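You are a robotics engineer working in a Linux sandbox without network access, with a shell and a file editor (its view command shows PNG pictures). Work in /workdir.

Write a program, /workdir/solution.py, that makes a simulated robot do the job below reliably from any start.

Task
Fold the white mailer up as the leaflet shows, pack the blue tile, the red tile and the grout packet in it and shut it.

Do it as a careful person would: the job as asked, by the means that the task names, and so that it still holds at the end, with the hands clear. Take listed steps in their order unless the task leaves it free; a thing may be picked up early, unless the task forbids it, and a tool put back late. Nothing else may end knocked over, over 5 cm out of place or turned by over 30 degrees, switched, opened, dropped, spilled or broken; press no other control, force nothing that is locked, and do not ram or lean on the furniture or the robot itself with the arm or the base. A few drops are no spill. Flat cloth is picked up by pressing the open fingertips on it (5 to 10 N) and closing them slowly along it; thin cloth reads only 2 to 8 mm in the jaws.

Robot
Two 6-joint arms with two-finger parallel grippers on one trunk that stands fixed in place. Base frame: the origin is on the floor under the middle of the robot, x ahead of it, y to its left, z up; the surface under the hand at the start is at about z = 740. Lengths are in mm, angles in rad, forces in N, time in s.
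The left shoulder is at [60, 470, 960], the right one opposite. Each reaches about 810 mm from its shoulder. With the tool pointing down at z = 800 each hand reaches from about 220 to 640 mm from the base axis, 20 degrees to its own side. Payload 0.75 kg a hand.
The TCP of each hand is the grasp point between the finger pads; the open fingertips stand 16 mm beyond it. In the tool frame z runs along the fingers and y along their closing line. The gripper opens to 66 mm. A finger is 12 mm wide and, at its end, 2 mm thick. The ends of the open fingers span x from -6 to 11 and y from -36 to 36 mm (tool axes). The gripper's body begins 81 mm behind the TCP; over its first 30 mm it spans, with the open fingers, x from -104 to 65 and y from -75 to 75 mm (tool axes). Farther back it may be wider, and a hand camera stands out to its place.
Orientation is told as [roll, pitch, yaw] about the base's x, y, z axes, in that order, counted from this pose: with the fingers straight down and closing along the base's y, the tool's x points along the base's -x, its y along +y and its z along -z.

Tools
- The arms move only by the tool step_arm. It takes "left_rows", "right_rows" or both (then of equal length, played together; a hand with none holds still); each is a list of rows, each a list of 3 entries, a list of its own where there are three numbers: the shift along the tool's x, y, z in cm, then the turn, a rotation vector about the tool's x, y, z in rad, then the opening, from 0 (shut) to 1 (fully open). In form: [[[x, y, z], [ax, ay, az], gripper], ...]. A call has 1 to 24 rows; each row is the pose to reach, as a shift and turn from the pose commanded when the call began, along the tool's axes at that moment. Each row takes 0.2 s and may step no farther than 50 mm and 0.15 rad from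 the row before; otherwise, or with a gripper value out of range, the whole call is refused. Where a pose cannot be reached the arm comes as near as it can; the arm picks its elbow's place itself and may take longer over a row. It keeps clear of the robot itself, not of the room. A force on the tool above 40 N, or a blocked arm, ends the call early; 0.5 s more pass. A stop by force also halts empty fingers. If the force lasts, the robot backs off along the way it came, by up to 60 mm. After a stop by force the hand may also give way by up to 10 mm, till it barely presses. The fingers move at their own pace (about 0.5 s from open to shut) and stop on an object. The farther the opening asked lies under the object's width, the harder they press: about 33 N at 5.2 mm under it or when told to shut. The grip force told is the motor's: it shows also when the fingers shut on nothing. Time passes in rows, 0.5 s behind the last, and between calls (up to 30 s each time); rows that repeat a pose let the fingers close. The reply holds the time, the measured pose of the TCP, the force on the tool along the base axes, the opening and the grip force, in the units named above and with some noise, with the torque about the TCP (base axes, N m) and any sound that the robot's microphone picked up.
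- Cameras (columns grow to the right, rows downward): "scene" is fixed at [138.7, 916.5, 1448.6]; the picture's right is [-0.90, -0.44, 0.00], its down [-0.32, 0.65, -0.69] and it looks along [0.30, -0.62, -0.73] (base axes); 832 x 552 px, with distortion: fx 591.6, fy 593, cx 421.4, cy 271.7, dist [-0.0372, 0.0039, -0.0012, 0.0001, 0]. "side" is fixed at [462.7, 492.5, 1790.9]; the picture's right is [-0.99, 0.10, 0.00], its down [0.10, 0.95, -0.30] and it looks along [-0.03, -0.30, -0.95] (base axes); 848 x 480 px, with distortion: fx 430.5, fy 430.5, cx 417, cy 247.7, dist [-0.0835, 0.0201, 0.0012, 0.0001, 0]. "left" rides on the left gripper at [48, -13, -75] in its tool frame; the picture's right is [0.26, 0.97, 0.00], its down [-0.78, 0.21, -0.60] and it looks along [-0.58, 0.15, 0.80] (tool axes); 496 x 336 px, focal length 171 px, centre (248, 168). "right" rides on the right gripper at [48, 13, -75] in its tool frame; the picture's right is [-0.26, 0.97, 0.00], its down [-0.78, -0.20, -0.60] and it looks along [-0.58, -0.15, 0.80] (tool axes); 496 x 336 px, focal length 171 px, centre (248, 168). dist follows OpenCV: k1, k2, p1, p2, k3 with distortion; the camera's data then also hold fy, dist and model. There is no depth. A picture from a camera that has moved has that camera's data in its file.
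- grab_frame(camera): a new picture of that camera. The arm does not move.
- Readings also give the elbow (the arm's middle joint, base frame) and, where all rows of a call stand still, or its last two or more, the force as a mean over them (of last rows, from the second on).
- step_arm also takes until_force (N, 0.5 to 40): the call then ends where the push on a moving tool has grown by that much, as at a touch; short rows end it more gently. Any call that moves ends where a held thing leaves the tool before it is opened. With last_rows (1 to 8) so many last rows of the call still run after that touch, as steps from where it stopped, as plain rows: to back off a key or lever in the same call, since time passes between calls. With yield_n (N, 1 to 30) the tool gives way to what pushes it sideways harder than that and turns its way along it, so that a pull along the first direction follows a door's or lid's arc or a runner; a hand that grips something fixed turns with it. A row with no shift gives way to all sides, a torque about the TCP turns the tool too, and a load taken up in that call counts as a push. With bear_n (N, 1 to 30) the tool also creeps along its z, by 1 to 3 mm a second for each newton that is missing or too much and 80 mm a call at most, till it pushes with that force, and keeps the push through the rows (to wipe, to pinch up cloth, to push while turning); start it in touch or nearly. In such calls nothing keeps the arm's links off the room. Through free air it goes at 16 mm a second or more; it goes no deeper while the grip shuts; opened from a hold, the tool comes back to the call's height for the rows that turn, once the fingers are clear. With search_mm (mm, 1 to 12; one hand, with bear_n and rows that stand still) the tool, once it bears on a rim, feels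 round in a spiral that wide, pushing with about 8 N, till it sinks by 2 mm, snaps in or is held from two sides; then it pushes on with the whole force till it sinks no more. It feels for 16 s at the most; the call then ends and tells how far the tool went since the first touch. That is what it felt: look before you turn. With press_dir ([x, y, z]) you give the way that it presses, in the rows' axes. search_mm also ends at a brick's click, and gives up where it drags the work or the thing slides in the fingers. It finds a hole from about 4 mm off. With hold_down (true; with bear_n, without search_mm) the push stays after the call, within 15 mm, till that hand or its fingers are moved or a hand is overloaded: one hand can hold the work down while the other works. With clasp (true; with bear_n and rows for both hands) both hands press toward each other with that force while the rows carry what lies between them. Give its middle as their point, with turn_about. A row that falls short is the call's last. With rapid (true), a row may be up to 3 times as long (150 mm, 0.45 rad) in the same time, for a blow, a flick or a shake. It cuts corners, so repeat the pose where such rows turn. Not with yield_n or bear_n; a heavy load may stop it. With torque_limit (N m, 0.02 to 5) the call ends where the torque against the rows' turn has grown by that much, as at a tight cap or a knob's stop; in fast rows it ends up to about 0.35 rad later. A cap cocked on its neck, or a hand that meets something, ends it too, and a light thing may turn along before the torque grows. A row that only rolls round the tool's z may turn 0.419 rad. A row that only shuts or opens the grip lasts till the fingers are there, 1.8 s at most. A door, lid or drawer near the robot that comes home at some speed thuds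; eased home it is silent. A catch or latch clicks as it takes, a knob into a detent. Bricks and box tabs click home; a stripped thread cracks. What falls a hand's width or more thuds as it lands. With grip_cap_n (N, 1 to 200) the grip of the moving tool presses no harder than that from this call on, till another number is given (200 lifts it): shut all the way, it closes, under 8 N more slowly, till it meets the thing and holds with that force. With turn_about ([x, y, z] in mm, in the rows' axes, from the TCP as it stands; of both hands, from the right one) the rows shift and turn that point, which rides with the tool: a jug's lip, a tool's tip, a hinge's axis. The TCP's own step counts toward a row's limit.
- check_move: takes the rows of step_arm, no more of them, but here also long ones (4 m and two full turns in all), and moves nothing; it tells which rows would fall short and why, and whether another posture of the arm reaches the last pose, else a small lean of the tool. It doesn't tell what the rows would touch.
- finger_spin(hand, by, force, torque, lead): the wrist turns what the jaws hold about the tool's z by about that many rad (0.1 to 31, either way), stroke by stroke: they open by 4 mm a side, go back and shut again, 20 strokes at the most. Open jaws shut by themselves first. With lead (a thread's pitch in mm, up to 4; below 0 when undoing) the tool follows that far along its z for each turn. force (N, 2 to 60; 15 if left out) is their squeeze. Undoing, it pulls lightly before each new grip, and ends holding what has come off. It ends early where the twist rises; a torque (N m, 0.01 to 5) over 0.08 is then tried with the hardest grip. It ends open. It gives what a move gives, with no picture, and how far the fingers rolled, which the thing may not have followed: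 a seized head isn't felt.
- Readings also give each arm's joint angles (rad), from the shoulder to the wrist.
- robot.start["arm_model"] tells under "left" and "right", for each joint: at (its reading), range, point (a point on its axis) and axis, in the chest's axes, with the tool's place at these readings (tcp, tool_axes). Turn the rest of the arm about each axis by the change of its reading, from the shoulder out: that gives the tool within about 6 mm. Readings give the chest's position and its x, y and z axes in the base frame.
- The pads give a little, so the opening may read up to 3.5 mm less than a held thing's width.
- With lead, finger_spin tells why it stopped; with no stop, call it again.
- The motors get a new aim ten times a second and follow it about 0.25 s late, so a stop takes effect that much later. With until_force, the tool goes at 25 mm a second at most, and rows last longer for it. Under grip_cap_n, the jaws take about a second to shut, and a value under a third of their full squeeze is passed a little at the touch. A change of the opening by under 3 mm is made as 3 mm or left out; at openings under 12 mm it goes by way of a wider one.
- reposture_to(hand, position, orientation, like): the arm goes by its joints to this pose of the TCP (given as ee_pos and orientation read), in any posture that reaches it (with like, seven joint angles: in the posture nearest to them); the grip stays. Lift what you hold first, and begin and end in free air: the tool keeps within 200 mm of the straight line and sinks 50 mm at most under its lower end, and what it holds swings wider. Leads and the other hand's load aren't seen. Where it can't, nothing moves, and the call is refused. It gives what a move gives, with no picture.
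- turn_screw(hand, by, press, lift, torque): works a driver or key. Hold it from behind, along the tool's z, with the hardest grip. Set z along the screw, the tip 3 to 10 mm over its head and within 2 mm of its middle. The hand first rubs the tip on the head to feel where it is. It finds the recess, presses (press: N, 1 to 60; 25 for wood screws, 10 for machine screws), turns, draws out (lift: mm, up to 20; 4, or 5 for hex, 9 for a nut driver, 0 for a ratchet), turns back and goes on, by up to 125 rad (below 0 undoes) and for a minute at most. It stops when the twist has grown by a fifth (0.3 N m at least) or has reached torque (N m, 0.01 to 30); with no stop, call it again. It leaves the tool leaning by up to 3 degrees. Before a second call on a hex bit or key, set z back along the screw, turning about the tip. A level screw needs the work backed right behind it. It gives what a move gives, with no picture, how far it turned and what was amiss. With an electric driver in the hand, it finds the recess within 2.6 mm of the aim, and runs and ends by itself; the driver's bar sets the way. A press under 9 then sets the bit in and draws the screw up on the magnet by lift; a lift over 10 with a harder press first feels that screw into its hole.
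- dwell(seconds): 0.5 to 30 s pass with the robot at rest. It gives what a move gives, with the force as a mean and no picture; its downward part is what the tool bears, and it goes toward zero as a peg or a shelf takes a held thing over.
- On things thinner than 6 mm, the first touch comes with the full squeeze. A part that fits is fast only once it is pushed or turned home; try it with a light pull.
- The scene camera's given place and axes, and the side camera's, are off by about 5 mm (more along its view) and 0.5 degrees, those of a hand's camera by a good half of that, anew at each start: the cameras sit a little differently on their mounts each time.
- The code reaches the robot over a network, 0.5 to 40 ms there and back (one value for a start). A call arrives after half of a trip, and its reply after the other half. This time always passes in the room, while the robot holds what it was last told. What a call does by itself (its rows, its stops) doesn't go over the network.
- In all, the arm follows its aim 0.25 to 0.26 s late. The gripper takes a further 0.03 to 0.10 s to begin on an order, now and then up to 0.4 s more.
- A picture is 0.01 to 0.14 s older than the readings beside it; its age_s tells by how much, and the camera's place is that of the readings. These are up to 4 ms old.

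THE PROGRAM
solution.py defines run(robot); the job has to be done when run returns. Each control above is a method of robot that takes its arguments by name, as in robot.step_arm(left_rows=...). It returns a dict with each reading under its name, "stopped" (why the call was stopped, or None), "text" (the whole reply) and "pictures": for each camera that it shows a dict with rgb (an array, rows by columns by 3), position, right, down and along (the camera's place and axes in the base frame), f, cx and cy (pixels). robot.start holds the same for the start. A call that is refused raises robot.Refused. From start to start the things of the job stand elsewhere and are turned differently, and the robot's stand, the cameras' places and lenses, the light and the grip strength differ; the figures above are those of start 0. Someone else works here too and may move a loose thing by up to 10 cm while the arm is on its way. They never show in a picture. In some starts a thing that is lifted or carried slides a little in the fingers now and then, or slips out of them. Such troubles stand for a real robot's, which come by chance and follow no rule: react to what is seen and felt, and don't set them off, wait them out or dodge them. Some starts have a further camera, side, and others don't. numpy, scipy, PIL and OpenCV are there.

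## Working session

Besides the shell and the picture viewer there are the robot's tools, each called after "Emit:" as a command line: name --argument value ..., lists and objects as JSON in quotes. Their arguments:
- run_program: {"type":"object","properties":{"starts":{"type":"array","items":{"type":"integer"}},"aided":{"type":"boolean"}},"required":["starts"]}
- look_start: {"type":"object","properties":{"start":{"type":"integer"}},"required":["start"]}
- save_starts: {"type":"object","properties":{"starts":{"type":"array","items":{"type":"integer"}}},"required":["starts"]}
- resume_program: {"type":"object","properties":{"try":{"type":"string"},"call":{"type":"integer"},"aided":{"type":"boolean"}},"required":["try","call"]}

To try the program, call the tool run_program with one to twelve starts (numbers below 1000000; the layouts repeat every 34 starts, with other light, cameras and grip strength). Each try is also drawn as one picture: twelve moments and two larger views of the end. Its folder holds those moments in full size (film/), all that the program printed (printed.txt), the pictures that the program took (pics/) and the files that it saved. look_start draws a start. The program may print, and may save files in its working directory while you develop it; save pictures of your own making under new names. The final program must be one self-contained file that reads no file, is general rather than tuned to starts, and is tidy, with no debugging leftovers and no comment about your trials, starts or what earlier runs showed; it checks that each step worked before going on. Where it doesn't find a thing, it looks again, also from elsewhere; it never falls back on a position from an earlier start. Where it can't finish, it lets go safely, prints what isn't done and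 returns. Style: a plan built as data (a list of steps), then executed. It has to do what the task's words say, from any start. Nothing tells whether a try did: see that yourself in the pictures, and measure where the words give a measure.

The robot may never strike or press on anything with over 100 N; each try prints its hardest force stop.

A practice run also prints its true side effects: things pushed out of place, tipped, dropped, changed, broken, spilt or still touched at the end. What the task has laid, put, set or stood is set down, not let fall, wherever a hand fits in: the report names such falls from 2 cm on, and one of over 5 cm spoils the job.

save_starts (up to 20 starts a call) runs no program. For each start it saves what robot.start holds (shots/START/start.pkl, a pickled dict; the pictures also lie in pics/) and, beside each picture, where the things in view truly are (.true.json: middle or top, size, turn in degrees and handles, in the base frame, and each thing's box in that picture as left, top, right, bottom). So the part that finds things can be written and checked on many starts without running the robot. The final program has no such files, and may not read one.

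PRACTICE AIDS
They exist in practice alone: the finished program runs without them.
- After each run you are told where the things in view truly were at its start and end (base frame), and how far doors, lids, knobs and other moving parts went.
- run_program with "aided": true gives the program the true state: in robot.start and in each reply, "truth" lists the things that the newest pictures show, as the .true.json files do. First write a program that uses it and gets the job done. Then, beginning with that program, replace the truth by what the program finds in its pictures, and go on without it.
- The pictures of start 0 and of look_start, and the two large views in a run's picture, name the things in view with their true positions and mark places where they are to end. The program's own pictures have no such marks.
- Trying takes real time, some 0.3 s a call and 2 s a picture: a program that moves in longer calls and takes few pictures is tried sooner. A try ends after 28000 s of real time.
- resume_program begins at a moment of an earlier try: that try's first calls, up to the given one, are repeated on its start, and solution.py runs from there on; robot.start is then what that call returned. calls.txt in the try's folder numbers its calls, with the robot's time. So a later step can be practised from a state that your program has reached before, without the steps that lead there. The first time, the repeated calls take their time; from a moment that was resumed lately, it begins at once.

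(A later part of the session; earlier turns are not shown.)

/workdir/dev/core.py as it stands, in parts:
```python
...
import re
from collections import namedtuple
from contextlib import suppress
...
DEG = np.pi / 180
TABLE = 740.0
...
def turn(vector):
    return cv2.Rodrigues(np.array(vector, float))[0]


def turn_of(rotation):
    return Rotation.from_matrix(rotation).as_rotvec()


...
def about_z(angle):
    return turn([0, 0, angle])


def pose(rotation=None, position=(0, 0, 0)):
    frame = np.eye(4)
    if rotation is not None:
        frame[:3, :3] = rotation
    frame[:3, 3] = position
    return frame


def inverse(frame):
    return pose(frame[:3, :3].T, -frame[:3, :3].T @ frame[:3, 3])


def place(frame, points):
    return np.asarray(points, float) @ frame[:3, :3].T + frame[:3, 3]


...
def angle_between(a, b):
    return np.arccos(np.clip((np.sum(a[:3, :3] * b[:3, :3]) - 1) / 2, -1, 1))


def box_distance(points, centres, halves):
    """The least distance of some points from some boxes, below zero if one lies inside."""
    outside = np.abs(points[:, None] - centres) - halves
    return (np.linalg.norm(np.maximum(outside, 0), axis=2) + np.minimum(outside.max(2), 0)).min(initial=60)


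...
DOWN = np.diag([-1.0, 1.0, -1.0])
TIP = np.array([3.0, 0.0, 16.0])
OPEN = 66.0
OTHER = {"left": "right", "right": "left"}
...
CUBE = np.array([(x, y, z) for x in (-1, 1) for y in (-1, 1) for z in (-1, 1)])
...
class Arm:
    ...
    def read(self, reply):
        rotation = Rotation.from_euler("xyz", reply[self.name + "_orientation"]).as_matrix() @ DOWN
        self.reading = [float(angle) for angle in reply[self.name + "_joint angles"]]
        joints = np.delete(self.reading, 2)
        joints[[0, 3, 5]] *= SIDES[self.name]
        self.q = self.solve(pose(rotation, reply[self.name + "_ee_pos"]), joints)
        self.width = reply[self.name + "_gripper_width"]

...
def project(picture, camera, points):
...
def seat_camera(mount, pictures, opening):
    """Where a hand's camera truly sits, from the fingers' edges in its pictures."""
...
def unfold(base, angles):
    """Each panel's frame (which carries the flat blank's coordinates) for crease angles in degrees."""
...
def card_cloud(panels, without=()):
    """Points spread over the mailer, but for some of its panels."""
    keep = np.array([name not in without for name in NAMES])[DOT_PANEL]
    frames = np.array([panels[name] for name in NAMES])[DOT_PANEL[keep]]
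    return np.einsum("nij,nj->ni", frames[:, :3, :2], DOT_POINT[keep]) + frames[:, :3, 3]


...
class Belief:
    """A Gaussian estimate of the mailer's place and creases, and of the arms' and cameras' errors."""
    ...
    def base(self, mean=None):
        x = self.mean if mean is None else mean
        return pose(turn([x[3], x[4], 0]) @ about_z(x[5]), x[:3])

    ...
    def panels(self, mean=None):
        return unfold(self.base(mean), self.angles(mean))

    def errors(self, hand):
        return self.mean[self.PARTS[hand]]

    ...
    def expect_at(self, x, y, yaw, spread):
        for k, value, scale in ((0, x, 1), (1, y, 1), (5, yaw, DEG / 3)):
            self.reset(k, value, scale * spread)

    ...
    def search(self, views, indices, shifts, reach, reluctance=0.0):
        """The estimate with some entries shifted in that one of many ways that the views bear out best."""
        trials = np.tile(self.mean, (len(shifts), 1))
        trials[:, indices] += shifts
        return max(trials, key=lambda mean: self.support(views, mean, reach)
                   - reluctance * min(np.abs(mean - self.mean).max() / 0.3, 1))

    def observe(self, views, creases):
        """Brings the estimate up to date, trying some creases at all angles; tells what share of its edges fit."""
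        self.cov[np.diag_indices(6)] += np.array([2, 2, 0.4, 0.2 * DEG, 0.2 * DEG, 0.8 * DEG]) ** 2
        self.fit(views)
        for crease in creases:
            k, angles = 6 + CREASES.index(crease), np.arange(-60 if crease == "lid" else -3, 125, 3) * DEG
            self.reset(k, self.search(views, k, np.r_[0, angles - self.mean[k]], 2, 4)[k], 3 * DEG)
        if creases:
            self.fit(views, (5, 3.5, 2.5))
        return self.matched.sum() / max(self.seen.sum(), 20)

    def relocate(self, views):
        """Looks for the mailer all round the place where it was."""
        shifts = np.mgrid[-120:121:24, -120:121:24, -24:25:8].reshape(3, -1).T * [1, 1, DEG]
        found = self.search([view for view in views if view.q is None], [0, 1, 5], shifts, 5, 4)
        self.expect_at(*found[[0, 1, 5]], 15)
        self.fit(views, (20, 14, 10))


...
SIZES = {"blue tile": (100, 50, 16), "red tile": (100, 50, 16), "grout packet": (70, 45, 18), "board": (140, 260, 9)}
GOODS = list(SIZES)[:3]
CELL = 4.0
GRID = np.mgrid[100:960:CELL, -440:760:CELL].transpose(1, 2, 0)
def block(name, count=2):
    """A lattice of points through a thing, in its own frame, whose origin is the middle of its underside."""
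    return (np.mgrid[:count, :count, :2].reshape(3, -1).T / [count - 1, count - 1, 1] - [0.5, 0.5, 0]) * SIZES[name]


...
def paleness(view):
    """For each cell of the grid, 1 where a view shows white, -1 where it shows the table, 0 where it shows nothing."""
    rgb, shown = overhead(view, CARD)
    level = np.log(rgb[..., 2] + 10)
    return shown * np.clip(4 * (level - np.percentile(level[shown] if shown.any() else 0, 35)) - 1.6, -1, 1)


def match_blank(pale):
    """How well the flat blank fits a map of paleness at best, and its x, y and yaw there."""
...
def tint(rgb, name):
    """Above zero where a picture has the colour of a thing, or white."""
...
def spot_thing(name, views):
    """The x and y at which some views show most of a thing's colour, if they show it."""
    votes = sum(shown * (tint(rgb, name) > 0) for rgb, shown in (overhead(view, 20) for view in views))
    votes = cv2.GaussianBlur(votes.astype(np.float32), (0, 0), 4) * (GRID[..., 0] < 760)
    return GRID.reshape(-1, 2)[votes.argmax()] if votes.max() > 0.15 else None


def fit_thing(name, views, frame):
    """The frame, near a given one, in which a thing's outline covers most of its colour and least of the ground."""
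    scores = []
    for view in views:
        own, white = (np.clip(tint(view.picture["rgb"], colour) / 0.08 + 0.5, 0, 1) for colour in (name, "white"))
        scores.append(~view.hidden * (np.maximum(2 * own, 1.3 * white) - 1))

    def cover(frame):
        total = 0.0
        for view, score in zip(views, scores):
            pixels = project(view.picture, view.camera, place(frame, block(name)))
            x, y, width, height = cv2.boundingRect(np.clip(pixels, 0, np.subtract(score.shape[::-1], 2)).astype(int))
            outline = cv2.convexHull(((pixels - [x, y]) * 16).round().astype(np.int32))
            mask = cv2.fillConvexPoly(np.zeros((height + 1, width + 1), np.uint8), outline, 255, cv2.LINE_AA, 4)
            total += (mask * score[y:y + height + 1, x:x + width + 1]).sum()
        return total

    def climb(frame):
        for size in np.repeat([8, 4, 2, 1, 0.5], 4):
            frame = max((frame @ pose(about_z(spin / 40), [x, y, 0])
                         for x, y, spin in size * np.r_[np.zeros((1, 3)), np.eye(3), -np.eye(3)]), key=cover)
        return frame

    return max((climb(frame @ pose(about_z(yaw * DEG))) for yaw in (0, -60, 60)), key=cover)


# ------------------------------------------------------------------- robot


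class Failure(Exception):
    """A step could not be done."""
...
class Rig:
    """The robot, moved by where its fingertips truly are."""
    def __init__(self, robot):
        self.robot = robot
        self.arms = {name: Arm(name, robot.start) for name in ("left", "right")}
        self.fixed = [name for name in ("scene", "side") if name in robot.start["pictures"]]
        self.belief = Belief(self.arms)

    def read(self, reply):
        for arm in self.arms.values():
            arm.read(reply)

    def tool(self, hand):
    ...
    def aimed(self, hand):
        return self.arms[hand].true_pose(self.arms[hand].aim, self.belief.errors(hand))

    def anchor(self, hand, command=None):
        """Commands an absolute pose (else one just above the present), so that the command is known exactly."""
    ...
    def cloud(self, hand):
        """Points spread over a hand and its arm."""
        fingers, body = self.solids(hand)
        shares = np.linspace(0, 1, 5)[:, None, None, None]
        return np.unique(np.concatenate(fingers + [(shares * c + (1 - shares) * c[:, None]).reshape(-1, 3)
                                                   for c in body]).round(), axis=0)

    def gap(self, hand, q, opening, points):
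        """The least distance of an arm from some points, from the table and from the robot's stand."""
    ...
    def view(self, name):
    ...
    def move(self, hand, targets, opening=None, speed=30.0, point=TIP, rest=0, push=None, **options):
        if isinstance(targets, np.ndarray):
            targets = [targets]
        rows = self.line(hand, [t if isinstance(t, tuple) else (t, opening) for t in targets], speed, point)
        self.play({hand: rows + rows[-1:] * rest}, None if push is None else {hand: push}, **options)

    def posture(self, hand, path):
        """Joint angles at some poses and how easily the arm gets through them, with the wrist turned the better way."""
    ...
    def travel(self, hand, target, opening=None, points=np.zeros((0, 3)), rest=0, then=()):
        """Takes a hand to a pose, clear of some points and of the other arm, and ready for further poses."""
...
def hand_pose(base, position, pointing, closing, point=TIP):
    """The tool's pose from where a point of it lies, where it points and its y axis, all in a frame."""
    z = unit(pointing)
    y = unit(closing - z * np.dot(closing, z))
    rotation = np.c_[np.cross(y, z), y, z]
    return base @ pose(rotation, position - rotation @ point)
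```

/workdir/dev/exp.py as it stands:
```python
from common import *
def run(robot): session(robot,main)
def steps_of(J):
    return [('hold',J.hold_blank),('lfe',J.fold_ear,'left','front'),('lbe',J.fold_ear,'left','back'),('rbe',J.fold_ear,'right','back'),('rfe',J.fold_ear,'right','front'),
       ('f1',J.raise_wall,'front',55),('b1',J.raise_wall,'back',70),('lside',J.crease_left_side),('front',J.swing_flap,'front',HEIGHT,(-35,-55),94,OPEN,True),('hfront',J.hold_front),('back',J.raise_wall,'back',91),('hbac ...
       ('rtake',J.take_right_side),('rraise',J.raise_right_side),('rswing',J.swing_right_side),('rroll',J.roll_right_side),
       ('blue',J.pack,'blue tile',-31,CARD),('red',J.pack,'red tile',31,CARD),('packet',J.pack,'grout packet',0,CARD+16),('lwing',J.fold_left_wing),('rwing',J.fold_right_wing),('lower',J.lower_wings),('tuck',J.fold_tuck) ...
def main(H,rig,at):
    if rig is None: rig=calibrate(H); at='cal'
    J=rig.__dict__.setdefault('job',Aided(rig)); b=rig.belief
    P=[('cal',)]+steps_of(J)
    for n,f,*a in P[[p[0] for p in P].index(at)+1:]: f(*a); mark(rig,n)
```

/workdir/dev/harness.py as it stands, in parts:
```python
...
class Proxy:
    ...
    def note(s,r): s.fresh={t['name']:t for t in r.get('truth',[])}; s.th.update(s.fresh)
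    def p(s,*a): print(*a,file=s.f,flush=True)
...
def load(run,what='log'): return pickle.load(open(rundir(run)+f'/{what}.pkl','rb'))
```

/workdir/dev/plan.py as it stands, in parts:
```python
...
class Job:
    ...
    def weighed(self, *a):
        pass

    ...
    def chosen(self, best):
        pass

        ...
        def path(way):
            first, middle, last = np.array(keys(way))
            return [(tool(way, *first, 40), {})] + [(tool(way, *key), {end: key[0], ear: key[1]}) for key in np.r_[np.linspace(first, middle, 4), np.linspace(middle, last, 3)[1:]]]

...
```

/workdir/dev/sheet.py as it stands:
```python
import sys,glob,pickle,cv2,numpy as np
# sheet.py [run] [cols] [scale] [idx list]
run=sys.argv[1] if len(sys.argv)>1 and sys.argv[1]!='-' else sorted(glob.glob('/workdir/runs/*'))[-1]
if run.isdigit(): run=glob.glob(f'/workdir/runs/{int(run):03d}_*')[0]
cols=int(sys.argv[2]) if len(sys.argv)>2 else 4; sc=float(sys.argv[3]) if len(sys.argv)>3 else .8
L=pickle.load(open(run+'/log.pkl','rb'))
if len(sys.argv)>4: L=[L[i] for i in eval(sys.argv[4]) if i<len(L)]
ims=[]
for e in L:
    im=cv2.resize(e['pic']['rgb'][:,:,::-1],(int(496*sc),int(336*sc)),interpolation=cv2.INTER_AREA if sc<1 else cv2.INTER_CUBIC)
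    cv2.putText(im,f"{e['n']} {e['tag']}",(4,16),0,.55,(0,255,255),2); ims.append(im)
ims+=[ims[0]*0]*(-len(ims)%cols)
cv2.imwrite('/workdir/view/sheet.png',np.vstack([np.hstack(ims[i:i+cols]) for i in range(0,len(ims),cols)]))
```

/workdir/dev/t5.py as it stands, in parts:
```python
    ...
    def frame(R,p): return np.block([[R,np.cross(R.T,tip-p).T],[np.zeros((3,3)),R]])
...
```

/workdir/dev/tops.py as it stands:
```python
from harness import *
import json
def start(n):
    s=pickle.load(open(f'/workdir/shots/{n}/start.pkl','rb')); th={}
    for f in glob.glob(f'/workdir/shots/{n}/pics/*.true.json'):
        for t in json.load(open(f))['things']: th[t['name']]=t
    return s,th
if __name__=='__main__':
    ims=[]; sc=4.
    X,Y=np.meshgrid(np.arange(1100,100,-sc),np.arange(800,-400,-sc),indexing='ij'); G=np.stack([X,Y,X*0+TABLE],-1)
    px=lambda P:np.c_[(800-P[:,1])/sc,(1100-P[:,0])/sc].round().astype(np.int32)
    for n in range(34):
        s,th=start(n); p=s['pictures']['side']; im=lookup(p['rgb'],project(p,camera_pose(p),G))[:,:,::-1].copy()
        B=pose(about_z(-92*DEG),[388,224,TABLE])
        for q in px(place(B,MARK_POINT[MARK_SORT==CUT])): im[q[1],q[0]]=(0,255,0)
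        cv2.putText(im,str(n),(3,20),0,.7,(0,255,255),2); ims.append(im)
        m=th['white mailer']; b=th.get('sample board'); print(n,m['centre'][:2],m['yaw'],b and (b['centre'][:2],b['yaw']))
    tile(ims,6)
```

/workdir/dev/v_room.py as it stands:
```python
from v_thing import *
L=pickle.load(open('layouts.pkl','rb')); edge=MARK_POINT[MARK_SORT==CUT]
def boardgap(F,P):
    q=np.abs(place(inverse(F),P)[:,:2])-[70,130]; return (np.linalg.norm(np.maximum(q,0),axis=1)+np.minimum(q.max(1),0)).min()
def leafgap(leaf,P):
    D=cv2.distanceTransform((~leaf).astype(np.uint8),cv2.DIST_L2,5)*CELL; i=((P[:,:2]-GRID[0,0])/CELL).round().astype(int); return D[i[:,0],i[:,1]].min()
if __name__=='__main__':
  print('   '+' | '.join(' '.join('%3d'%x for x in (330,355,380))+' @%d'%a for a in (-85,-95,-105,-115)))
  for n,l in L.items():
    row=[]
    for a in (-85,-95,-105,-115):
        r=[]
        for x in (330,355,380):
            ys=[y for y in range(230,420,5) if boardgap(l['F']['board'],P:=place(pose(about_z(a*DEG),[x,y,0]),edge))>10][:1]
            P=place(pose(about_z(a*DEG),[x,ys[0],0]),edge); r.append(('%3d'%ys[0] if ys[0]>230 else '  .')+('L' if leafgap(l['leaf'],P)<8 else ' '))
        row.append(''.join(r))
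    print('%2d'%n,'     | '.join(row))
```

View /workdir/start0/pics/000_scene.png

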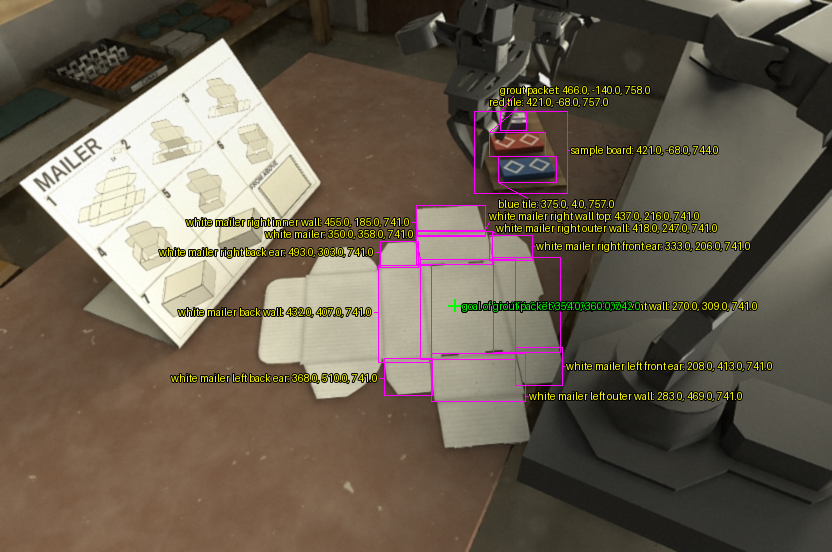

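```bash
cd /workdir; for d in runs/058_*; do echo == $d; grep -v "^  >" $d/log.txt | grep -E "felt|nipped|tipped|chose|mount|\] \[|most" | cut -c1-150 | sed 's/| T.*t0//' ; done | head -90; cd dev; python3 -c "
import pickle,numpy as np
from tops import *
L=pickle.load(open('layouts.pkl','rb'))
for k in range(34):
    e=L[k]; s,th=start(k); m=th['white mailer']; F=e['F']['board']
    i=np.argwhere(e['leaf']); P=np.mgrid[0:960:4.,-440:840:4.].transpose(1,2,0)[e['leaf']]; p=P[P[:,0].argmin()]
    print(k,'M',*np.round(m['centre'][:2]).astype(int),int(m['yaw']),'B',*F[:2,3].round().astype(int),int(turn_of(F[:3,:3])[2]/DEG),'Lf',*p.astype(int),end=' | ' if k%2==0 else '\n')
"
```

```text
== runs/058_start1
21 mount [-2.2  0.   0.7] [-0.2  0.   0. ]
21 [100, 100, 100, 98, 100, 99, 100] [-7.6 -0.3 -0.4] [-0.2  0.3  0.3  0.5 -0.3 -0.  -1.7 -2.  -1. ]
32 mount [-0.5  0.7  3.8] [-0.   0.1  0.2]
32 [100, 98, 98, 96] [-1.3  4.3 -0.9] [-0.3 -0.2  0.4  0.8  0.3 -0.2 -4.2 -0.4  2.1]
41 chose 15 (np.int64(-100), 1)
46 felt 739.21 741.29 at [-122.3 -100.2    1.6] miss [ 0.3  0.2 -1.4] g 66.0 F [-2 -9 19]  
48 nipped 739.70 741.48 at [-122.6 -100.2    0.6] miss [ 0.6  0.2 -0.9] g 55.4 F [-1 -2 11]  
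50 tipped at [-120.7  -99.8   12.5] miss [ 1.5 -0.2 -1.3] g 53.7 F [0 2 8]  lfe=24
52 chose 21 (np.int64(-88), 1, 0)
56 most at [-37.3 -87.9  31.5] miss [ 0.5 -0.2 -0.6] g 39.8 F [-2 -4  4]  lfe=145
58 chose 15 (np.int64(78), 1)
63 felt 739.29 741.21 at [-121.5   78.1    1.5] miss [-0.5 -0.1 -1.4] g 65.6 F [ -2 -10  14]  
65 nipped 739.93 741.47 at [-121.4   78.3    0.7] miss [-0.6 -0.3 -1.1] g 55.8 F [ 0  0 13]  
67 tipped at [-119.6   78.8   11.9] miss [ 0.4 -0.8 -0.8] g 48.3 F [ 2 10 -3]  lbe=7
69 chose 21 (np.int64(88), 1, 0)
73 most at [-38.3  88.5  31.6] miss [ 1.5 -0.5 -0.8] g 40.1 F [-1 -6  3]  lbe=144
75 chose 15 (np.int64(78), -1)
80 felt 739.69 741.20 at [121.9  79.2   1.5] miss [ 0.1 -1.2 -1.3] g 66.0 F [ 7 10 -2]  lbe=74
82 nipped 739.69 741.10 at [121.3  79.3   0.4] miss [ 0.7 -1.3 -1. ] g 55.8 F [ -7 -10  11]  lbe=73
84 tipped at [119.4  77.9  11.6] miss [-0.1  0.1 -0.6] g 49.3 F [-4 -8  9]  lbe=73
== runs/058_start14
20 mount [-0.4 -1.2 -2.5] [ 0.  -0.1 -0.2]
20 [100, 100, 100, 96, 100, 88, 100] [ 3.6 -0.5 -0.5] [-0.1 -0.3  0.2  0.3  0.2  0.1 -0.9  1.3  1.7]
31 mount [-0.3 -1.2  2.4] [0.1 0.1 0. ]
31 [99, 98, 99, 97] [ 1.   0.6 -0.7] [-0.1  0.1  0.1  0.3  0.  -0.1 -1.1  0.   0.4]
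39 chose 15 (np.int64(-78), 1)
44 felt 738.68 741.05 at [-121.7  -79.4    1.4] miss [-0.3  1.4 -1.2] g 65.7 F [-2 -9 21]  
46 nipped 739.12 741.13 at [-122.1  -79.2    0.1] miss [ 0.1  1.2 -0.3] g 56.2 F [-1 -1 16]  
48 tipped at [-120.4  -78.5   12.4] miss [ 1.2  0.5 -1.1] g 53.5 F [0 3 3]  lfe=24
50 chose 22 (np.int64(-88), 1, 0)
54 most at [-37.2 -87.8  31.7] miss [ 0.4 -0.2 -0.8] g 39.6 F [-2 -6  4]  lfe=144
56 chose 15 (np.int64(78), 1)
61 felt 739.06 741.21 at [-121.6   76.9    1.5] miss [-0.4  1.1 -1.4] g 65.5 F [  0 -10  15]  
63 nipped 739.20 741.15 at [-121.5   77.1    0.2] miss [-0.5  0.9 -0.5] g 56.9 F [-1 -4  9]  
65 tipped at [-120.4   77.8   12.9] miss [ 1.3  0.2 -1.6] g 52.9 F [ 2  8 -1]  lbe=24
67 chose 22 (np.int64(88), 1, 0)
71 most at [-39.   88.3  32.5] miss [ 2.2 -0.3 -1.6] g 40.0 F [-2 -7  3]  lbe=142
73 chose 15 (np.int64(78), -1)
78 felt 740.09 741.56 at [121.3  78.7   1.8] miss [ 0.7 -0.7 -1.7] g 65.8 F [ 7 12  0]  lbe=73
80 nipped 740.00 741.45 at [121.8  78.    0.7] miss [ 0.2 -0.  -1.3] g 55.8 F [-4 -4 10]  lbe=73
82 tipped at [121.9  78.6  14.1] miss [-2.6 -0.6 -3.2] g 49.6 F [-3 -9 11]  rbe=25 lbe=73
84 chose 21 (np.int64(88), -1, 0)
88 most at [38.6 88.1 30.9] miss [-1.8 -0.1 -0. ] g 39.6 F [1 1 4]  rbe=145 lbe=73
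90 chose 14 (np.int64(-78), -1)
95 felt 740.02 741.52 at [121.7 -77.4   1.8] miss [ 0.3 -0.6 -1.6] g 65.5 F [7 6 0]  rbe=74 lfe=74
97 nipped 740.04 741.22 at [121.4 -77.2   0.6] miss [ 0.7 -0.8 -1.2] g 56.9 F [-5 -5  9]  rbe=74 lfe=73
99 tipped at [119.5 -78.2  11.7] miss [-0.3  0.2 -0.7] g 48.0 F [-1 -1 -2]  rfe=6 rbe=74 lfe=73
101 chose 11 (np.int64(-78), -1, 0)
105 most at [ 38.1 -78.4  32.4] miss [-1.3  0.3 -1.5] g 40.0 F [1 2 4]  rfe=143 rbe=74 lfe=73
107 chose 21 (-7, -1)
113 most at [-102.5  -90.    50.3] miss [-0.5  0.7 -0. ] g 0.9 F [-1  7 -4]  F=26 rfe=73 rbe=74 lfe=74 lbe=72
117 chose 15 (-7, -1)
124 most at [-103.5   82.1   54.6] miss [ 0.  -0.2 -0.9] g 0.9 F [ 0 -8  1]  B=33 rfe=73 rbe=74 lbe=73
128 chose 18 (0, 1)
133 felt 738.87 740.94 at [-205.    -0.2    1.3] miss [ 0.5  0.2 -1.2] g 66.0 F [-2  7  1]  rfe=73 rbe=74 lfe=74 lbe=73
135 nipped 739.01 741.02 at [-205.    -0.4    0. ] miss [ 0.5  0.4 -0.3] g 58.8 F [ 2 -7  7]  rfe=73 rbe=74 lfe=74 lbe=73
137 tipped at [-197.8   -0.9   15.4] miss [-1.5  0.9  2.1] g 52.9 F [-1 -4  3]  rfe=73 rbe=74 lfe=74 lbe=73
== runs/058_start32
21 mount [ 0.2  0.  -1.4] [-0.2 -0.1  0. ]
21 [100, 100, 100, 100, 100, 82, 100] [6.5 3.9 0.4] [-0.1  0.1  0.2  0.4  0.   0.2 -2.6  1.7 -0.2]
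32 mount [ 7.4 -1.6 -5.5] [-0.   0.1  0.2]
32 [99, 98, 100, 93] [-5.2 -3.8 -2.1] [ 0.1 -0.1 -0.1 -0.3 -0.2 -0.1  3.1 -2.1  1.4]
40 chose 15 (np.int64(-78), 1)
45 felt 739.23 740.84 at [-121.5  -78.7    1.1] miss [-0.5  0.7 -1. ] g 66.0 F [-1 -8 18]  
47 nipped 739.43 740.90 at [-122.5  -78.     0.2] miss [ 0.5  0.  -0.7] g 58.5 F [-2  0 17]  
49 tipped at [-121.2  -77.4   12.7] miss [ 1.9 -0.6 -1.7] g 53.7 F [0 5 1]  lfe=24
51 chose 22 (np.int64(-88), 1, 0)
55 most at [-38.3 -86.4  31.4] miss [ 1.5 -1.6 -0.5] g 39.8 F [-2 -3  4]  rbe=1 lfe=116
57 chose 15 (np.int64(78), 1)
62 felt 739.16 740.88 at [-121.5   77.6    1.1] miss [-0.5  0.4 -0.9] g 65.6 F [-1 -7 13]  rbe=1
64 nipped 739.52 740.98 at [-122.    78.5    0.3] miss [ 0.  -0.5 -0.7] g 55.8 F [1 7 7]  rbe=1
66 tipped at [-122.2   78.9   13.6] miss [ 2.9 -0.9 -2.5] g 49.0 F [ 2  8 -1]  rbe=1 lbe=24
68 chose 22 (np.int64(88), 1, 0)
72 most at [-39.1  87.9  32.1] miss [ 2.3  0.1 -1.2] g 40.1 F [-3 -7  3]  rfe=1 rbe=1 lbe=142
74 chose 15 (np.int64(100), -1)
79 felt 739.22 741.19 at [122.1 101.7   1.4] miss [-0.1 -1.7 -1.3] g 66.0 F [10 12  0]  rw=1 rfe=1 rbe=1
81 nipped 739.27 741.24 at [120.4 101.3   0.3] miss [ 1.7 -1.3 -0.6] g 55.8 F [-9 -9  8]  rw=1 rfe=1 rbe=1
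83 tipped at [119.7 101.4  13.6] miss [-0.5 -1.4 -2.5] g 49.3 F [ -4 -10  11]  rw=1 rfe=1 rbe=26
85 chose 15 (np.int64(100), -1, 0)
89 most at [ 37.4 100.3  31.1] miss [-0.6 -0.3 -0.2] g 40.1 F [1 1 4]  rw=1 rfe=1 rbe=13 lbe=72
0 M 350 358 -59 B 421 -68 -148 Lf 700 568 | 1 M 390 321 -90 B 524 -56 52 Lf 604 -96
2 M 321 255 -92 B 449 -147 -2 Lf 612 476 | 3 M 294 215 -119 B 494 -178 154 Lf 648 424
4 M 347 235 -98 B 423 -173 12 Lf 652 76 | 5 M 388 224 -92 B 528 -156 -31 Lf 680 -4
6 M 353 398 -99 B 534 4 -36 Lf 692 592 | 7 M 353 249 -73 B 480 -161 86 Lf 664 396
8 M 386 381 -102 B 524 4 173 Lf 732 596 | 9 M 407 283 -77 B 454 -156 69 Lf 756 8
10 M 378 314 -69 B 439 77 86 Lf 716 132 | 11 M 293 261 -84 B 376 -109 51 Lf 660 -4
12 M 373 329 -92 B 426 -89 -44 Lf 716 20 | 13 M 366 317 -58 B 533 -131 45 Lf 724 44
14 M 372 258 -103 B 456 -127 170 Lf 720 140 | 15 M 339 361 -125 B 525 -9 124 Lf 604 -24
16 M 448 349 -77 B 391 -55 -5 Lf 756 156 | 17 M 381 207 -56 B 443 -99 64 Lf 672 416
18 M 367 382 -113 B 366 1 -163 Lf 704 656 | 19 M 453 278 -54 B 472 -173 -84 Lf 780 160
20 M 400 218 -62 B 545 -214 -62 Lf 728 208 | 21 M 341 223 -127 B 523 -174 -16 Lf 700 268
22 M 335 269 -62 B 421 -38 94 Lf 700 528 | 23 M 338 276 -72 B 472 -86 -12 Lf 640 536
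24 M 377 331 -60 B 470 -72 73 Lf 716 548 | 25 M 303 216 -123 B 422 -173 -132 Lf 664 88
26 M 383 390 -58 B 420 -49 -2 Lf 700 576 | 27 M 323 251 -85 B 487 -163 -130 Lf 632 36
28 M 334 290 -88 B 444 -100 115 Lf 668 8 | 29 M 328 202 -94 B 496 -140 56 Lf 736 420
30 M 357 188 -62 B 461 -221 -154 Lf 708 -88 | 31 M 334 155 -123 B 556 -100 60 Lf 744 -52
32 M 385 296 -96 B 372 -111 -163 Lf 712 368 | 33 M 385 282 -58 B 429 -111 -51 Lf 708 140
```

```bash
cd /workdir; grep -v "^  >" runs/058_start32/log.txt | grep -E "look|most|tipped|E " | cut -c1-170; grep "^  >" runs/058_start32/log.txt | cut -c1-120 | sort -k3 | uniq -f2 | head; python3 dev/sheet.py runs/058_start32 4 .7 "range(0,16)"
```

```text
36  E 385 296 -95.6  (369/369) | T 385 296 741 -96 t0 
42 look (144/145) | T 385 296 741 -96 t0 
49 tipped at [-121.2  -77.4   12.7] miss [ 1.9 -0.6 -1.7] g 53.7 F [0 5 1] | T 385 296 741 -96 t0 lfe=24
51 look (161/161) | T 386 293 741 -95 t0 lfe=15
53 look (137/138) | T 386 293 741 -95 t0 lfe=15
55 most at [-38.3 -86.4  31.4] miss [ 1.5 -1.6 -0.5] g 39.8 F [-2 -3  4] | T 389 273 741 -93 t0 rbe=1 lfe=116
57 look (214/215) | T 387 273 741 -92 t0 rbe=1 lfe=58
59 look (113/113) | T 387 273 741 -92 t0 rbe=1
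66 tipped at [-122.2   78.9   13.6] miss [ 2.9 -0.9 -2.5] g 49.0 F [ 2  8 -1] | T 387 273 741 -92 t0 rbe=1 lbe=24
68 look (121/121) | T 387 273 741 -92 t0 rbe=1 lbe=14
70 look (118/124) | T 387 273 741 -92 t0 rbe=1 lbe=14
72 most at [-39.1  87.9  32.1] miss [ 2.3  0.1 -1.2] g 40.1 F [-3 -7  3] | T 389 274 741 -93 t0 rfe=1 rbe=1 lbe=142
74 look (171/172) | T 389 274 741 -93 t0 rfe=1 rbe=1 lbe=72
76 look (134/134) | T 389 274 741 -93 t0 rw=1 rfe=1 rbe=1
83 tipped at [119.7 101.4  13.6] miss [-0.5 -1.4 -2.5] g 49.3 F [ -4 -10  11] | T 388 275 741 -92 t0 rw=1 rfe=1 rbe=26
85 look (105/105) | T 388 283 741 -93 t0 rw=1 rfe=1 rbe=8
87 look (152/153) | T 388 283 741 -93 t0 rw=1 rfe=1 rbe=8
89 most at [ 37.4 100.3  31.1] miss [-0.6 -0.3 -0.2] g 40.1 F [1 1 4] | T 388 288 741 -93 t0 rw=1 rfe=1 rbe=13 lbe=72
91 look (160/160) | T 388 288 741 -93 t0 rw=1 rfe=1 rbe=13 lbe=72
```

View /workdir/view/sheet.png

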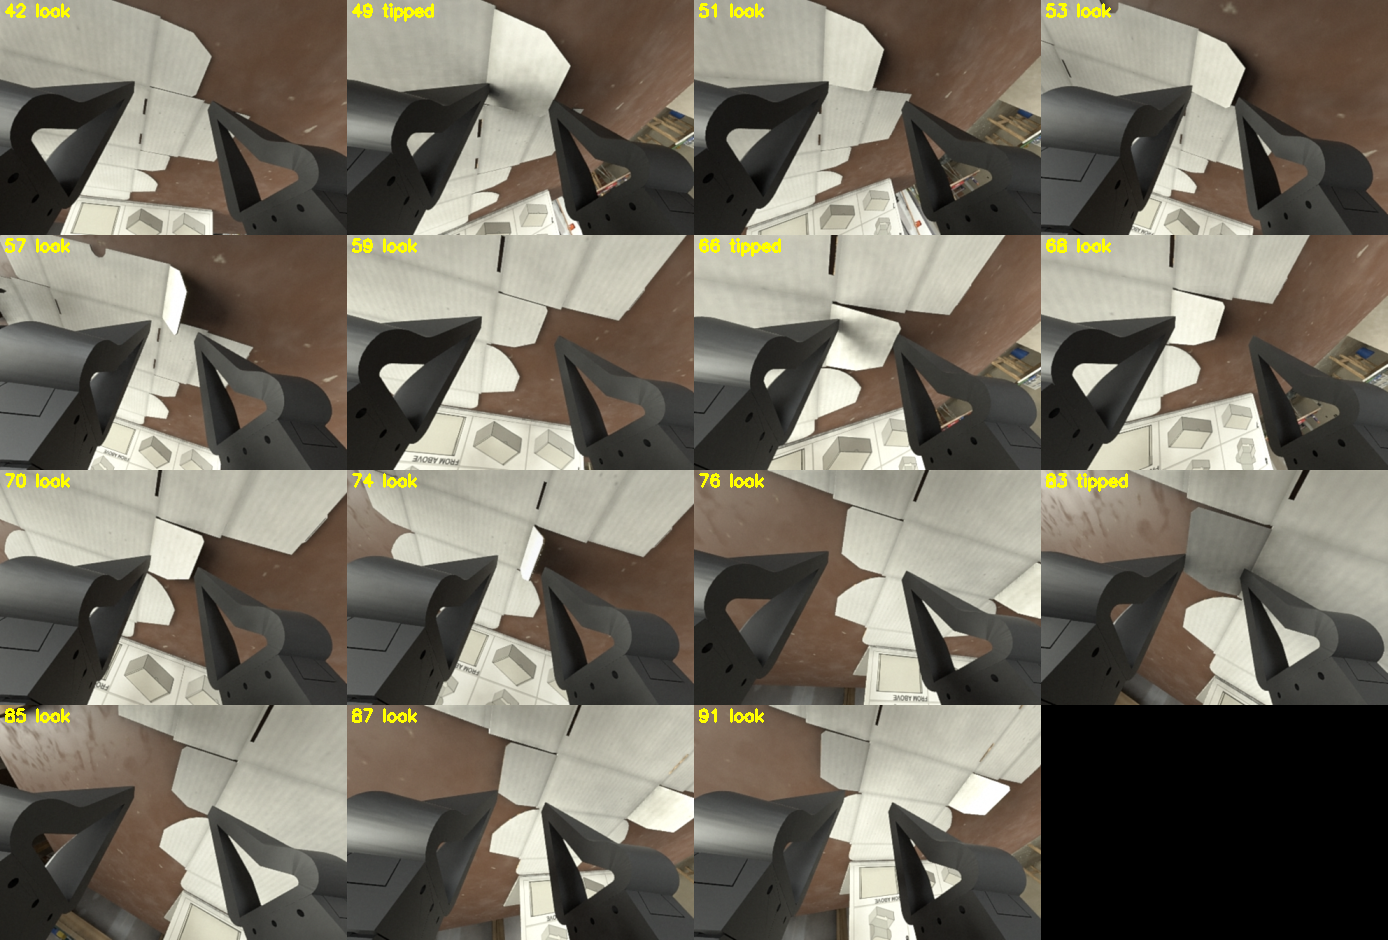

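```bash
cd /workdir/dev; mkdir -p old parts; mv t[1-7].py exp_*.py geom.py lib.py plan_old.py survey.py vis.py v_col.py v_blank.py v_thing.py v_room.py blank.npy cal4.pkl old/; cp core.py plan.py common.py exp.py harness.py old/
mv core.py parts/a_core.py
cat > parts/b_job.py <<'EOF'
# --------------------------------------------------------------------- job

U, V, W = np.eye(3)


def compass(bearing):
    return np.array([np.cos(bearing * DEG), np.sin(bearing * DEG), 0])


def slant(angle, towards):
    """The direction that leans from straight down towards another by so many degrees."""
    return np.sin(angle * DEG) * np.asarray(towards) - np.cos(angle * DEG) * W


def steps(first, last, size):
    return np.linspace(first, last, int(np.ceil(abs(last - first) / size)) + 1)


def between(keys, size):
    """Key rows of numbers with further rows between them, no number changing by more than size."""
    keys = np.array(keys, float)
    return np.concatenate([keys[:1]] + [np.linspace(a, b, int(np.abs((b - a) / size).max()) + 2)[1:]
                                        for a, b in zip(keys, keys[1:])])


def both_ways(*angles):
    return [s * angle for angle in angles for s in (1, -1) if angle or s > 0]


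def raised(frame, height):
    return pose(None, height * W) @ frame


def lying_at(x, y, yaw, height=0.0):
    return pose(about_z(yaw), [x, y, TABLE + height])


def pad(opening, side=1):
    """The inner edge of one fingertip."""
    return TIP + [0, side * opening / 2, 0]


def hovering(position, tilt=0, bearing=0, spin=0):
    """The pose of a hand that is spun about the vertical and then leans towards a bearing."""
    rotation = turn(tilt * DEG * compass(bearing - 90)) @ about_z(spin * DEG) @ DOWN
    return pose(rotation, np.add(position, TABLE * W) - rotation @ TIP)


PARKED = {"left": hovering([330, 520, 170]), "right": hovering([310, -290, 190])}


class Job:
    """What is known of the work, and the means of looking at it and getting at it."""

    def __init__(self, robot):
        self.rig = Rig(robot)
        self.belief = self.rig.belief
        self.cameras = (*self.rig.arms, *self.rig.fixed)
        self.things, self.ways, self.tries = {}, {}, Counter()
        self.leaflet = np.zeros((0, 3))
        self.calibrated = set()
        self.work_place = None

    def angle(self, crease):
        return self.belief.angles()[crease]

    def expect(self, angles, spread=5.0):
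        for crease, angle in angles.items():
            self.belief.expect(crease, angle, spread)

    def look(self, *cameras, measure=()):
        """Looks at the mailer (with all cameras if none is named), and tells how far it is from where it was."""
        before = self.belief.base()
        views = [self.rig.view(name) for name in cameras or self.cameras]
        if not self.belief.observe(views, measure):
            views += [self.rig.view(name) for name in self.cameras if cameras and name not in cameras]
            self.belief.relocate(views)
            if not self.belief.observe(views, measure):
                raise Failure("the mailer does not look as it should")
        return np.abs(place(before, 100 * CUBE) - place(self.belief.base(), 100 * CUBE)).max()

    def at(self, position, pointing, closing, point=TIP):
        return hand_pose(self.belief.base(), position, pointing, np.asarray(closing, float), point)

    def local(self, name, angles=()):
        """A panel's frame in the mailer's, with some creases at other angles."""
        return unfold(np.eye(4), self.belief.angles() | dict(angles))[name]

    def lying(self, *more):
        return [name for name, frame in self.belief.panels().items() if frame[2, 2] > 0.9] + list(more)

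    def obstacles(self, angles=(), without=()):
        card = card_cloud(unfold(self.belief.base(), self.belief.angles() | dict(angles)), without)
        return np.concatenate([card] + [place(frame, block(name, 5)) for name, frame in self.things.items()
                                        if name not in without])

    def in_turn(self, task, options):
        """Some options, starting one further on each time that a task is tried."""
        options = list(options)
        first = self.tries[task] % len(options)
        self.tries[task] += 1
        return options[first:] + options[:first]

    def roomiest(self, hand, options, path, opening, without=(), shared=None, enough=20.0):
        """The option whose path (poses, each with the creases' angles then) keeps farthest from all else.

        The other arm counts only for the first few poses, if their number is given as shared."""
        other, clouds, best = self.rig.cloud(OTHER[hand]), None, (0.0, None)
        for option in options:
            poses, angles = zip(*path(option))
            clouds = clouds or [np.r_[self.obstacles(a, without), other[:0 if shared and k >= shared else None]]
                                for k, a in enumerate(angles)]
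            rows, room = self.rig.posture(hand, poses)
            weighed(self, hand, option, room, rows, opening, poses, clouds)
            if room > best[0]:
                room = min(room, *(self.rig.gap(hand, q, opening, cloud) for q, cloud in zip(rows, clouds)))
                best = max(best, (room, option), key=lambda pair: pair[0])
            if best[0] >= enough:
                break
        chosen(best)
        if best[1] is None:
            raise Failure(f"the {hand} hand has no room to work")
        return best[1]

    def approach(self, hand, options, path, opening, without=(), shared=None, enough=20.0):
        """Picks the roomiest option and takes the hand to the start of its path, again if the mailer has moved."""
        options = list(options)
        for _ in range(3):
            option = self.roomiest(hand, options, path, opening, without, shared, enough)
            poses = [tool for tool, _ in path(option)]
            self.go(hand, poses[0], opening, 2, poses[1:])
            if self.look(hand) < 15:
                return option
        raise Failure("the mailer does not stay in its place")

    def go(self, hand, target, opening=None, rest=0, then=()):
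        self.rig.travel(hand, target, opening, self.obstacles(), rest, then)

    def back_off(self, hand, distance, lift=0, opening=None):
        self.rig.move(hand, raised(self.rig.aimed(hand), lift) @ pose(None, -distance * W), opening, 15)

    def park(self, hand):
        if np.abs(self.rig.aimed(hand) - PARKED[hand]).max() > 20:
            self.go(hand, PARKED[hand], OPEN)
EOF
cat > build.py <<'EOF'
"""joins the parts into dev/full.py (with practice hooks); with 'final', also writes the stripped file"""
import glob,re,sys
text='\n\n'.join(open(f).read() for f in sorted(glob.glob('/workdir/dev/parts/*.py')))
open('/workdir/dev/full.py','w').write(text+'\n\ndef note(*a, **k): pass\nweighed = chosen = note\n')
if len(sys.argv)>1:
    open(sys.argv[1],'w').write(re.sub(r'^ *(note|weighed|chosen)\(.*\n','',text,flags=re.M))
EOF
```

```text
(no output)
```

```bash
cd /workdir/dev
cat > parts/c_start.py <<'EOF'
# -------------------------------------------------------------- setting out

LOOKOUTS = [("left", hovering([390, 70, 220], spin=-70)), ("left", hovering([330, 300, 270])),
            ("left", hovering([320, 40, 170], spin=-40)), ("right", hovering([330, -220, 200], spin=40)),
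            ("right", hovering([380, -130, 200], spin=-40)), ("left", hovering([420, 330, 250], spin=-100))]
# Views of the blank that bring out an arm's errors: shift from the blank's middle, lean, its bearing and spin.
SURVEY = {"left": [((0, 0, 150), 0, 0, 0), ((120, 0, 90), 20, 180, 80), ((0, -80, 70), 35, -90, -60),
                   ((30, 120, 60), 35, 90, 60), ((-20, 0, 60), 35, 180, -130), ((0, 150, 50), 45, -90, -90),
                   ((60, 0, 60), 10, 0, 20)],
          "right": [((0, -200, 150), 30, 60, 60), ((0, -170, 80), 45, 70, 120), ((0, -170, 80), 45, 40, 0),
                    ((0, -200, 55), 40, 90, 70), ((100, -130, 90), 50, 75, -60)]}
# Places of the mailer at which both arms reach all that they have to, the best first.
WORK_PLACES = sorted(((x, y, yaw * DEG) for x in range(335, 381, 5) for y in range(245, 301, 5)
                      for yaw in (-94, -96, -92) if y + 0.6 * x <= 504),
                     key=lambda where: np.hypot(2 * (where[0] - 368), where[1] - 268))


def find_blank(job):
    """Finds the flat blank, and tells which cells of the grid are white."""
    rig = job.rig
    for hand, lookout in LOOKOUTS:
        pale = np.array([paleness(rig.view(name)) for name in (*rig.fixed, "left")])
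        score, *where = match_blank(np.clip(pale[:-1].sum(0) + 0.5 * pale[-1], -1, 1))
        note(job, f"blank {score:.2f} {where[0]:.0f} {where[1]:.0f} {where[2] / DEG:.0f}")
        if score > 0.35:
            job.belief.expect_at(*where, 12)
            return pale[:-1].sum(0) > 0.3
        rig.travel(hand, lookout, rest=2)
    raise Failure("the mailer is not to be seen")


def calibrate(job, hand):
    """Learns where a hand and the cameras truly are, from views of the flat blank."""
    rig, belief, arm = job.rig, job.belief, job.rig.arms[hand]
    job.park(OTHER[hand])
    views, before = [], (belief.mean.copy(), belief.cov.copy(), arm.mount)
    for shift, *attitude in SURVEY[hand]:
        with suppress(Failure):
            job.go(hand, hovering(np.r_[belief.mean[:2], 0] + shift, *attitude), OPEN, 2)
            views.append(rig.view(hand))
    if len(views) < 3:
        raise Failure(f"the {hand} hand does not get over the mailer")
    arm.mount = seat_camera(arm.mount, [view.picture for view in views], arm.width)
    fixed = [rig.view(name) for name in rig.fixed]
    shares = [belief.fit(fixed, (16, 12, 8, 6, 4, 3, 2.5), True)]
    guess = belief.search(views[:3], belief.PARTS[hand].start + np.arange(9, 12),
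                          np.mgrid[-6:7:3, -6:7:3, -6:7:3].reshape(3, -1).T * DEG, 8)
    shares += [belief.fit([view], (24, 16, 12, 8, 6, 4, 3, 2.5), True, None if k else guess)
               for k, view in enumerate(views)]
    note(job, f"calibrated {[int(100 * s) for s in shares]} {arm.mount[:3, 3] - before[2][:3, 3]} {belief.errors(hand)[:3]} {belief.errors(hand)[6:12] / DEG}")
    if np.percentile(shares, 25) < 0.8:
        belief.mean, belief.cov, arm.mount = before
        raise Failure(f"the {hand} hand's views of the mailer do not agree")
    job.calibrated.add(hand)


def covers(frame, size, spot):
    return (np.abs(place(inverse(frame), [*spot[:2], TABLE]))[:2] < np.divide(size[:2], 2)).all()


def in_mailer(job, spot):
    return covers(job.belief.base(), (2 * HALF_LENGTH, 2 * HALF_WIDTH), spot)


def sight(job, name, views):
    """Notes where some views show a thing, and tells whether they do."""
    spot = spot_thing(name, views)
    if spot is None:
        return False
    height = SIZES["board"][2] * ("board" not in job.things or covers(job.things["board"], SIZES["board"], spot))
    frame, shown = fit_thing(name, views, lying_at(*spot, 0, BERTHS[name][2] if in_mailer(job, spot) else height))
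    note(job, f"sight {shown:.2f}", thing=(name, frame))
    if shown > 0.6:
        job.things[name] = min((frame, frame @ pose(about_z(np.pi))),
                               key=lambda turned: angle_between(turned, job.things.get(name, frame)))
    return shown > 0.6


def find_things(job, *names):
    """Looks from one place after another until some things have all been seen."""
    for hand, lookout in LOOKOUTS:
        if hand in job.calibrated:
            job.park(OTHER[hand])
            job.go(hand, lookout, OPEN, 2)
            views = [job.rig.view(name) for name in (hand, *job.rig.fixed)]
            names = [name for name in names if not sight(job, name, views)]
            if not names:
                return
    raise Failure(f"the {names[0]} is not to be seen")


def survey(job):
    """Finds the blank, the goods, the board that they lie on and the leaflet's foot."""
    job.park("right")
    white = cv2.morphologyEx(find_blank(job).astype(np.uint8), cv2.MORPH_OPEN, np.ones((4, 4))) > 0
    calibrate(job, "left")
    find_things(job, *GOODS)
    goods = np.array([job.things[name] for name in GOODS])
    job.things["board"] = raised(goods[np.linalg.norm((goods - goods.mean(0))[:, :2, 3], axis=1).argmin()],
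                                 -SIZES["board"][2])
    cells = GRID[white & (GRID[..., 0] > 560)]
    job.leaflet = cells[cKDTree(job.obstacles()[:, :2]).query(cells)[0] > 30]


def clearance(job, places):
    """How near the mailer comes to the board and to the leaflet in some places."""
    card = card_cloud(unfold(np.eye(4), job.belief.angles())) * [1, 1, 0]
    card = np.concatenate([place(lying_at(*where), card) for where in places])
    return (box_distance(place(inverse(job.things["board"]), card), np.zeros((1, 3)), np.array([[70, 130, 500]])),
            cKDTree(job.leaflet).query(card[card[:, 0] > 500, :2], distance_upper_bound=60)[0].min(initial=60))


def where_mailer(job):
    return job.belief.mean[[0, 1, 5]]


def in_place(job, slack=1.0):
    return job.work_place is not None and \
        (np.abs(where_mailer(job) - job.work_place) < slack * np.array([5, 5, 1.5 * DEG])).all()


def slide_mailer(job):
    """Slides the mailer to where both hands can work on it, by two fingertips on its floor."""
    rig, size = job.rig, np.array([20, 20, 4 * DEG])
    if job.work_place is None:
        job.work_place = max(WORK_PLACES, key=lambda where: min(*clearance(job, [where]), 16))

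    def tool(way, where, height=0.0):
        return hand_pose(lying_at(*where), [0, way[0], CARD + height], -W, compass(way[1]))

    def route():
        here, goal = where_mailer(job), job.work_place
        routes = [[here, goal]] + [[here, (x, y, here[2]), (x, y, goal[2]), goal]
                                   for y in range(280, 441, 40) for x in range(330, 421, 30)]
        enough = min(*clearance(job, [here, goal]), 10) - 3
        return between(max(routes, key=lambda keys: min(*clearance(job, between(keys, size)), enough)), size)

    job.park("right")
    for _ in range(5):
        if in_place(job):
            return
        height = 45 if job.angle("front") < 45 else 90
        way = job.approach("left", product((10, 25), (180, 0)), lambda way: [
            (tool(way, where_mailer(job), h), {}) for h in (height, 0)], OPEN, job.lying(), enough=10)
        path = route()
        note(job, f"route {len(path)} to {path[-1] * [1, 1, 1 / DEG]} {np.array(clearance(job, path))}")
        rig.move("left", tool(way, path[0]), speed=12)
        rig.move("left", [tool(way, where) for where in path[[0, *range(len(path))]]], speed=10, push=-7 * W, rest=1)
        note(job, "slid")
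        rig.move("left", [raised(rig.tool("left"), h) for h in (4, height + 30)], rest=2)
        job.belief.expect_at(*path[-1], 10)
        job.look("left", *rig.fixed)
    if not in_place(job, 2):
        raise Failure("the mailer does not slide to its place")
EOF
python3 - <<'EOF'
import re
p='parts/a_core.py'; s=open(p).read()
s=s.replace("from collections import namedtuple","from collections import Counter, namedtuple")
s=s.replace('''trying some creases at all angles; tells what share of its edges fit."""''','''trying some creases at all angles; tells whether it fits the views."""''')
s=s.replace('''        self.cov[np.diag_indices(6)] += np.array([2, 2, 0.4, 0.2 * DEG, 0.2 * DEG, 0.8 * DEG]) ** 2
        self.fit(views)
''','''        self.cov[np.diag_indices(6)] += np.array([2, 2, 0.4, 0.2 * DEG, 0.2 * DEG, 0.8 * DEG]) ** 2
        before = self.mean.copy(), self.cov.copy()
        self.fit(views)
''')
s=s.replace('''        return self.matched.sum() / max(self.seen.sum(), 20)
''','''        fits = self.matched.sum() > 0.55 * max(self.seen.sum(), 20)
        if not fits:
            self.mean, self.cov = before
        return fits
''')
s=s.replace('''GOODS = list(SIZES)[:3]
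''','''BERTHS = {"blue tile": (-31, 3, CARD), "red tile": (31, 3, CARD), "grout packet": (0, 3, CARD + 16)}
GOODS = list(BERTHS)
''')
s=s.replace('''    return GRID.reshape(-1, 2)[votes.argmax()] if votes.max() > 0.15 else None''','''    return GRID.reshape(-1, 2)[votes.argmax()] if votes.max() > (0.35 if "tile" in name else 0.12) else None''')
a=s.index('def fit_thing'); b=s.index('# ------------------------------------------------------------------- robot')
s=s[:a]+'''def fit_thing(name, views, frame):
    """The frame near a given one in which a thing's outline best covers its colours, and what share of it shows."""
    scores = []
    for view in views:
        own, white = (np.clip(tint(view.picture["rgb"], colour) / 0.08 + 0.5, 0, 1) for colour in (name, "white"))
        scores.append(~view.hidden * (np.maximum(2 * own, 1.3 * white) - 1))

    def patches(frame):
        for view, score in zip(views, scores):
            pixels = project(view.picture, view.camera, place(frame, block(name)))
            x, y, width, height = cv2.boundingRect(np.clip(pixels, 0, np.subtract(score.shape[::-1], 2)).astype(int))
            outline = cv2.convexHull(((pixels - [x, y]) * 16).round().astype(np.int32))
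            mask = cv2.fillConvexPoly(np.zeros((height + 1, width + 1), np.uint8), outline, 255, cv2.LINE_AA, 4)
            yield mask * score[y:y + height + 1, x:x + width + 1], cv2.contourArea(outline) / 256

    def cover(frame):
        return sum(patch.sum() for patch, _ in patches(frame))

    def climb(frame):
        for size in np.repeat([8, 4, 2, 1, 0.5], 4):
            frame = max((frame @ pose(about_z(spin / 40), [x, y, 0])
                         for x, y, spin in size * np.r_[np.zeros((1, 3)), np.eye(3), -np.eye(3)]), key=cover)
        return frame

    frame = max((climb(frame @ pose(about_z(yaw * DEG))) for yaw in (0, -60, 60)), key=cover)
    return frame, max((patch > 0).sum() / max(area, 1) for patch, area in patches(frame))


'''+s[b:]
s=s.replace('''        self.belief = Belief(self.arms)

    def read''','''        self.belief = Belief(self.arms)
        self.heard = ""
        for hand in self.arms:
            self.anchor(hand)

    def read''')
open(p,'w').write(s)
EOF
```

```text
(no output)
```

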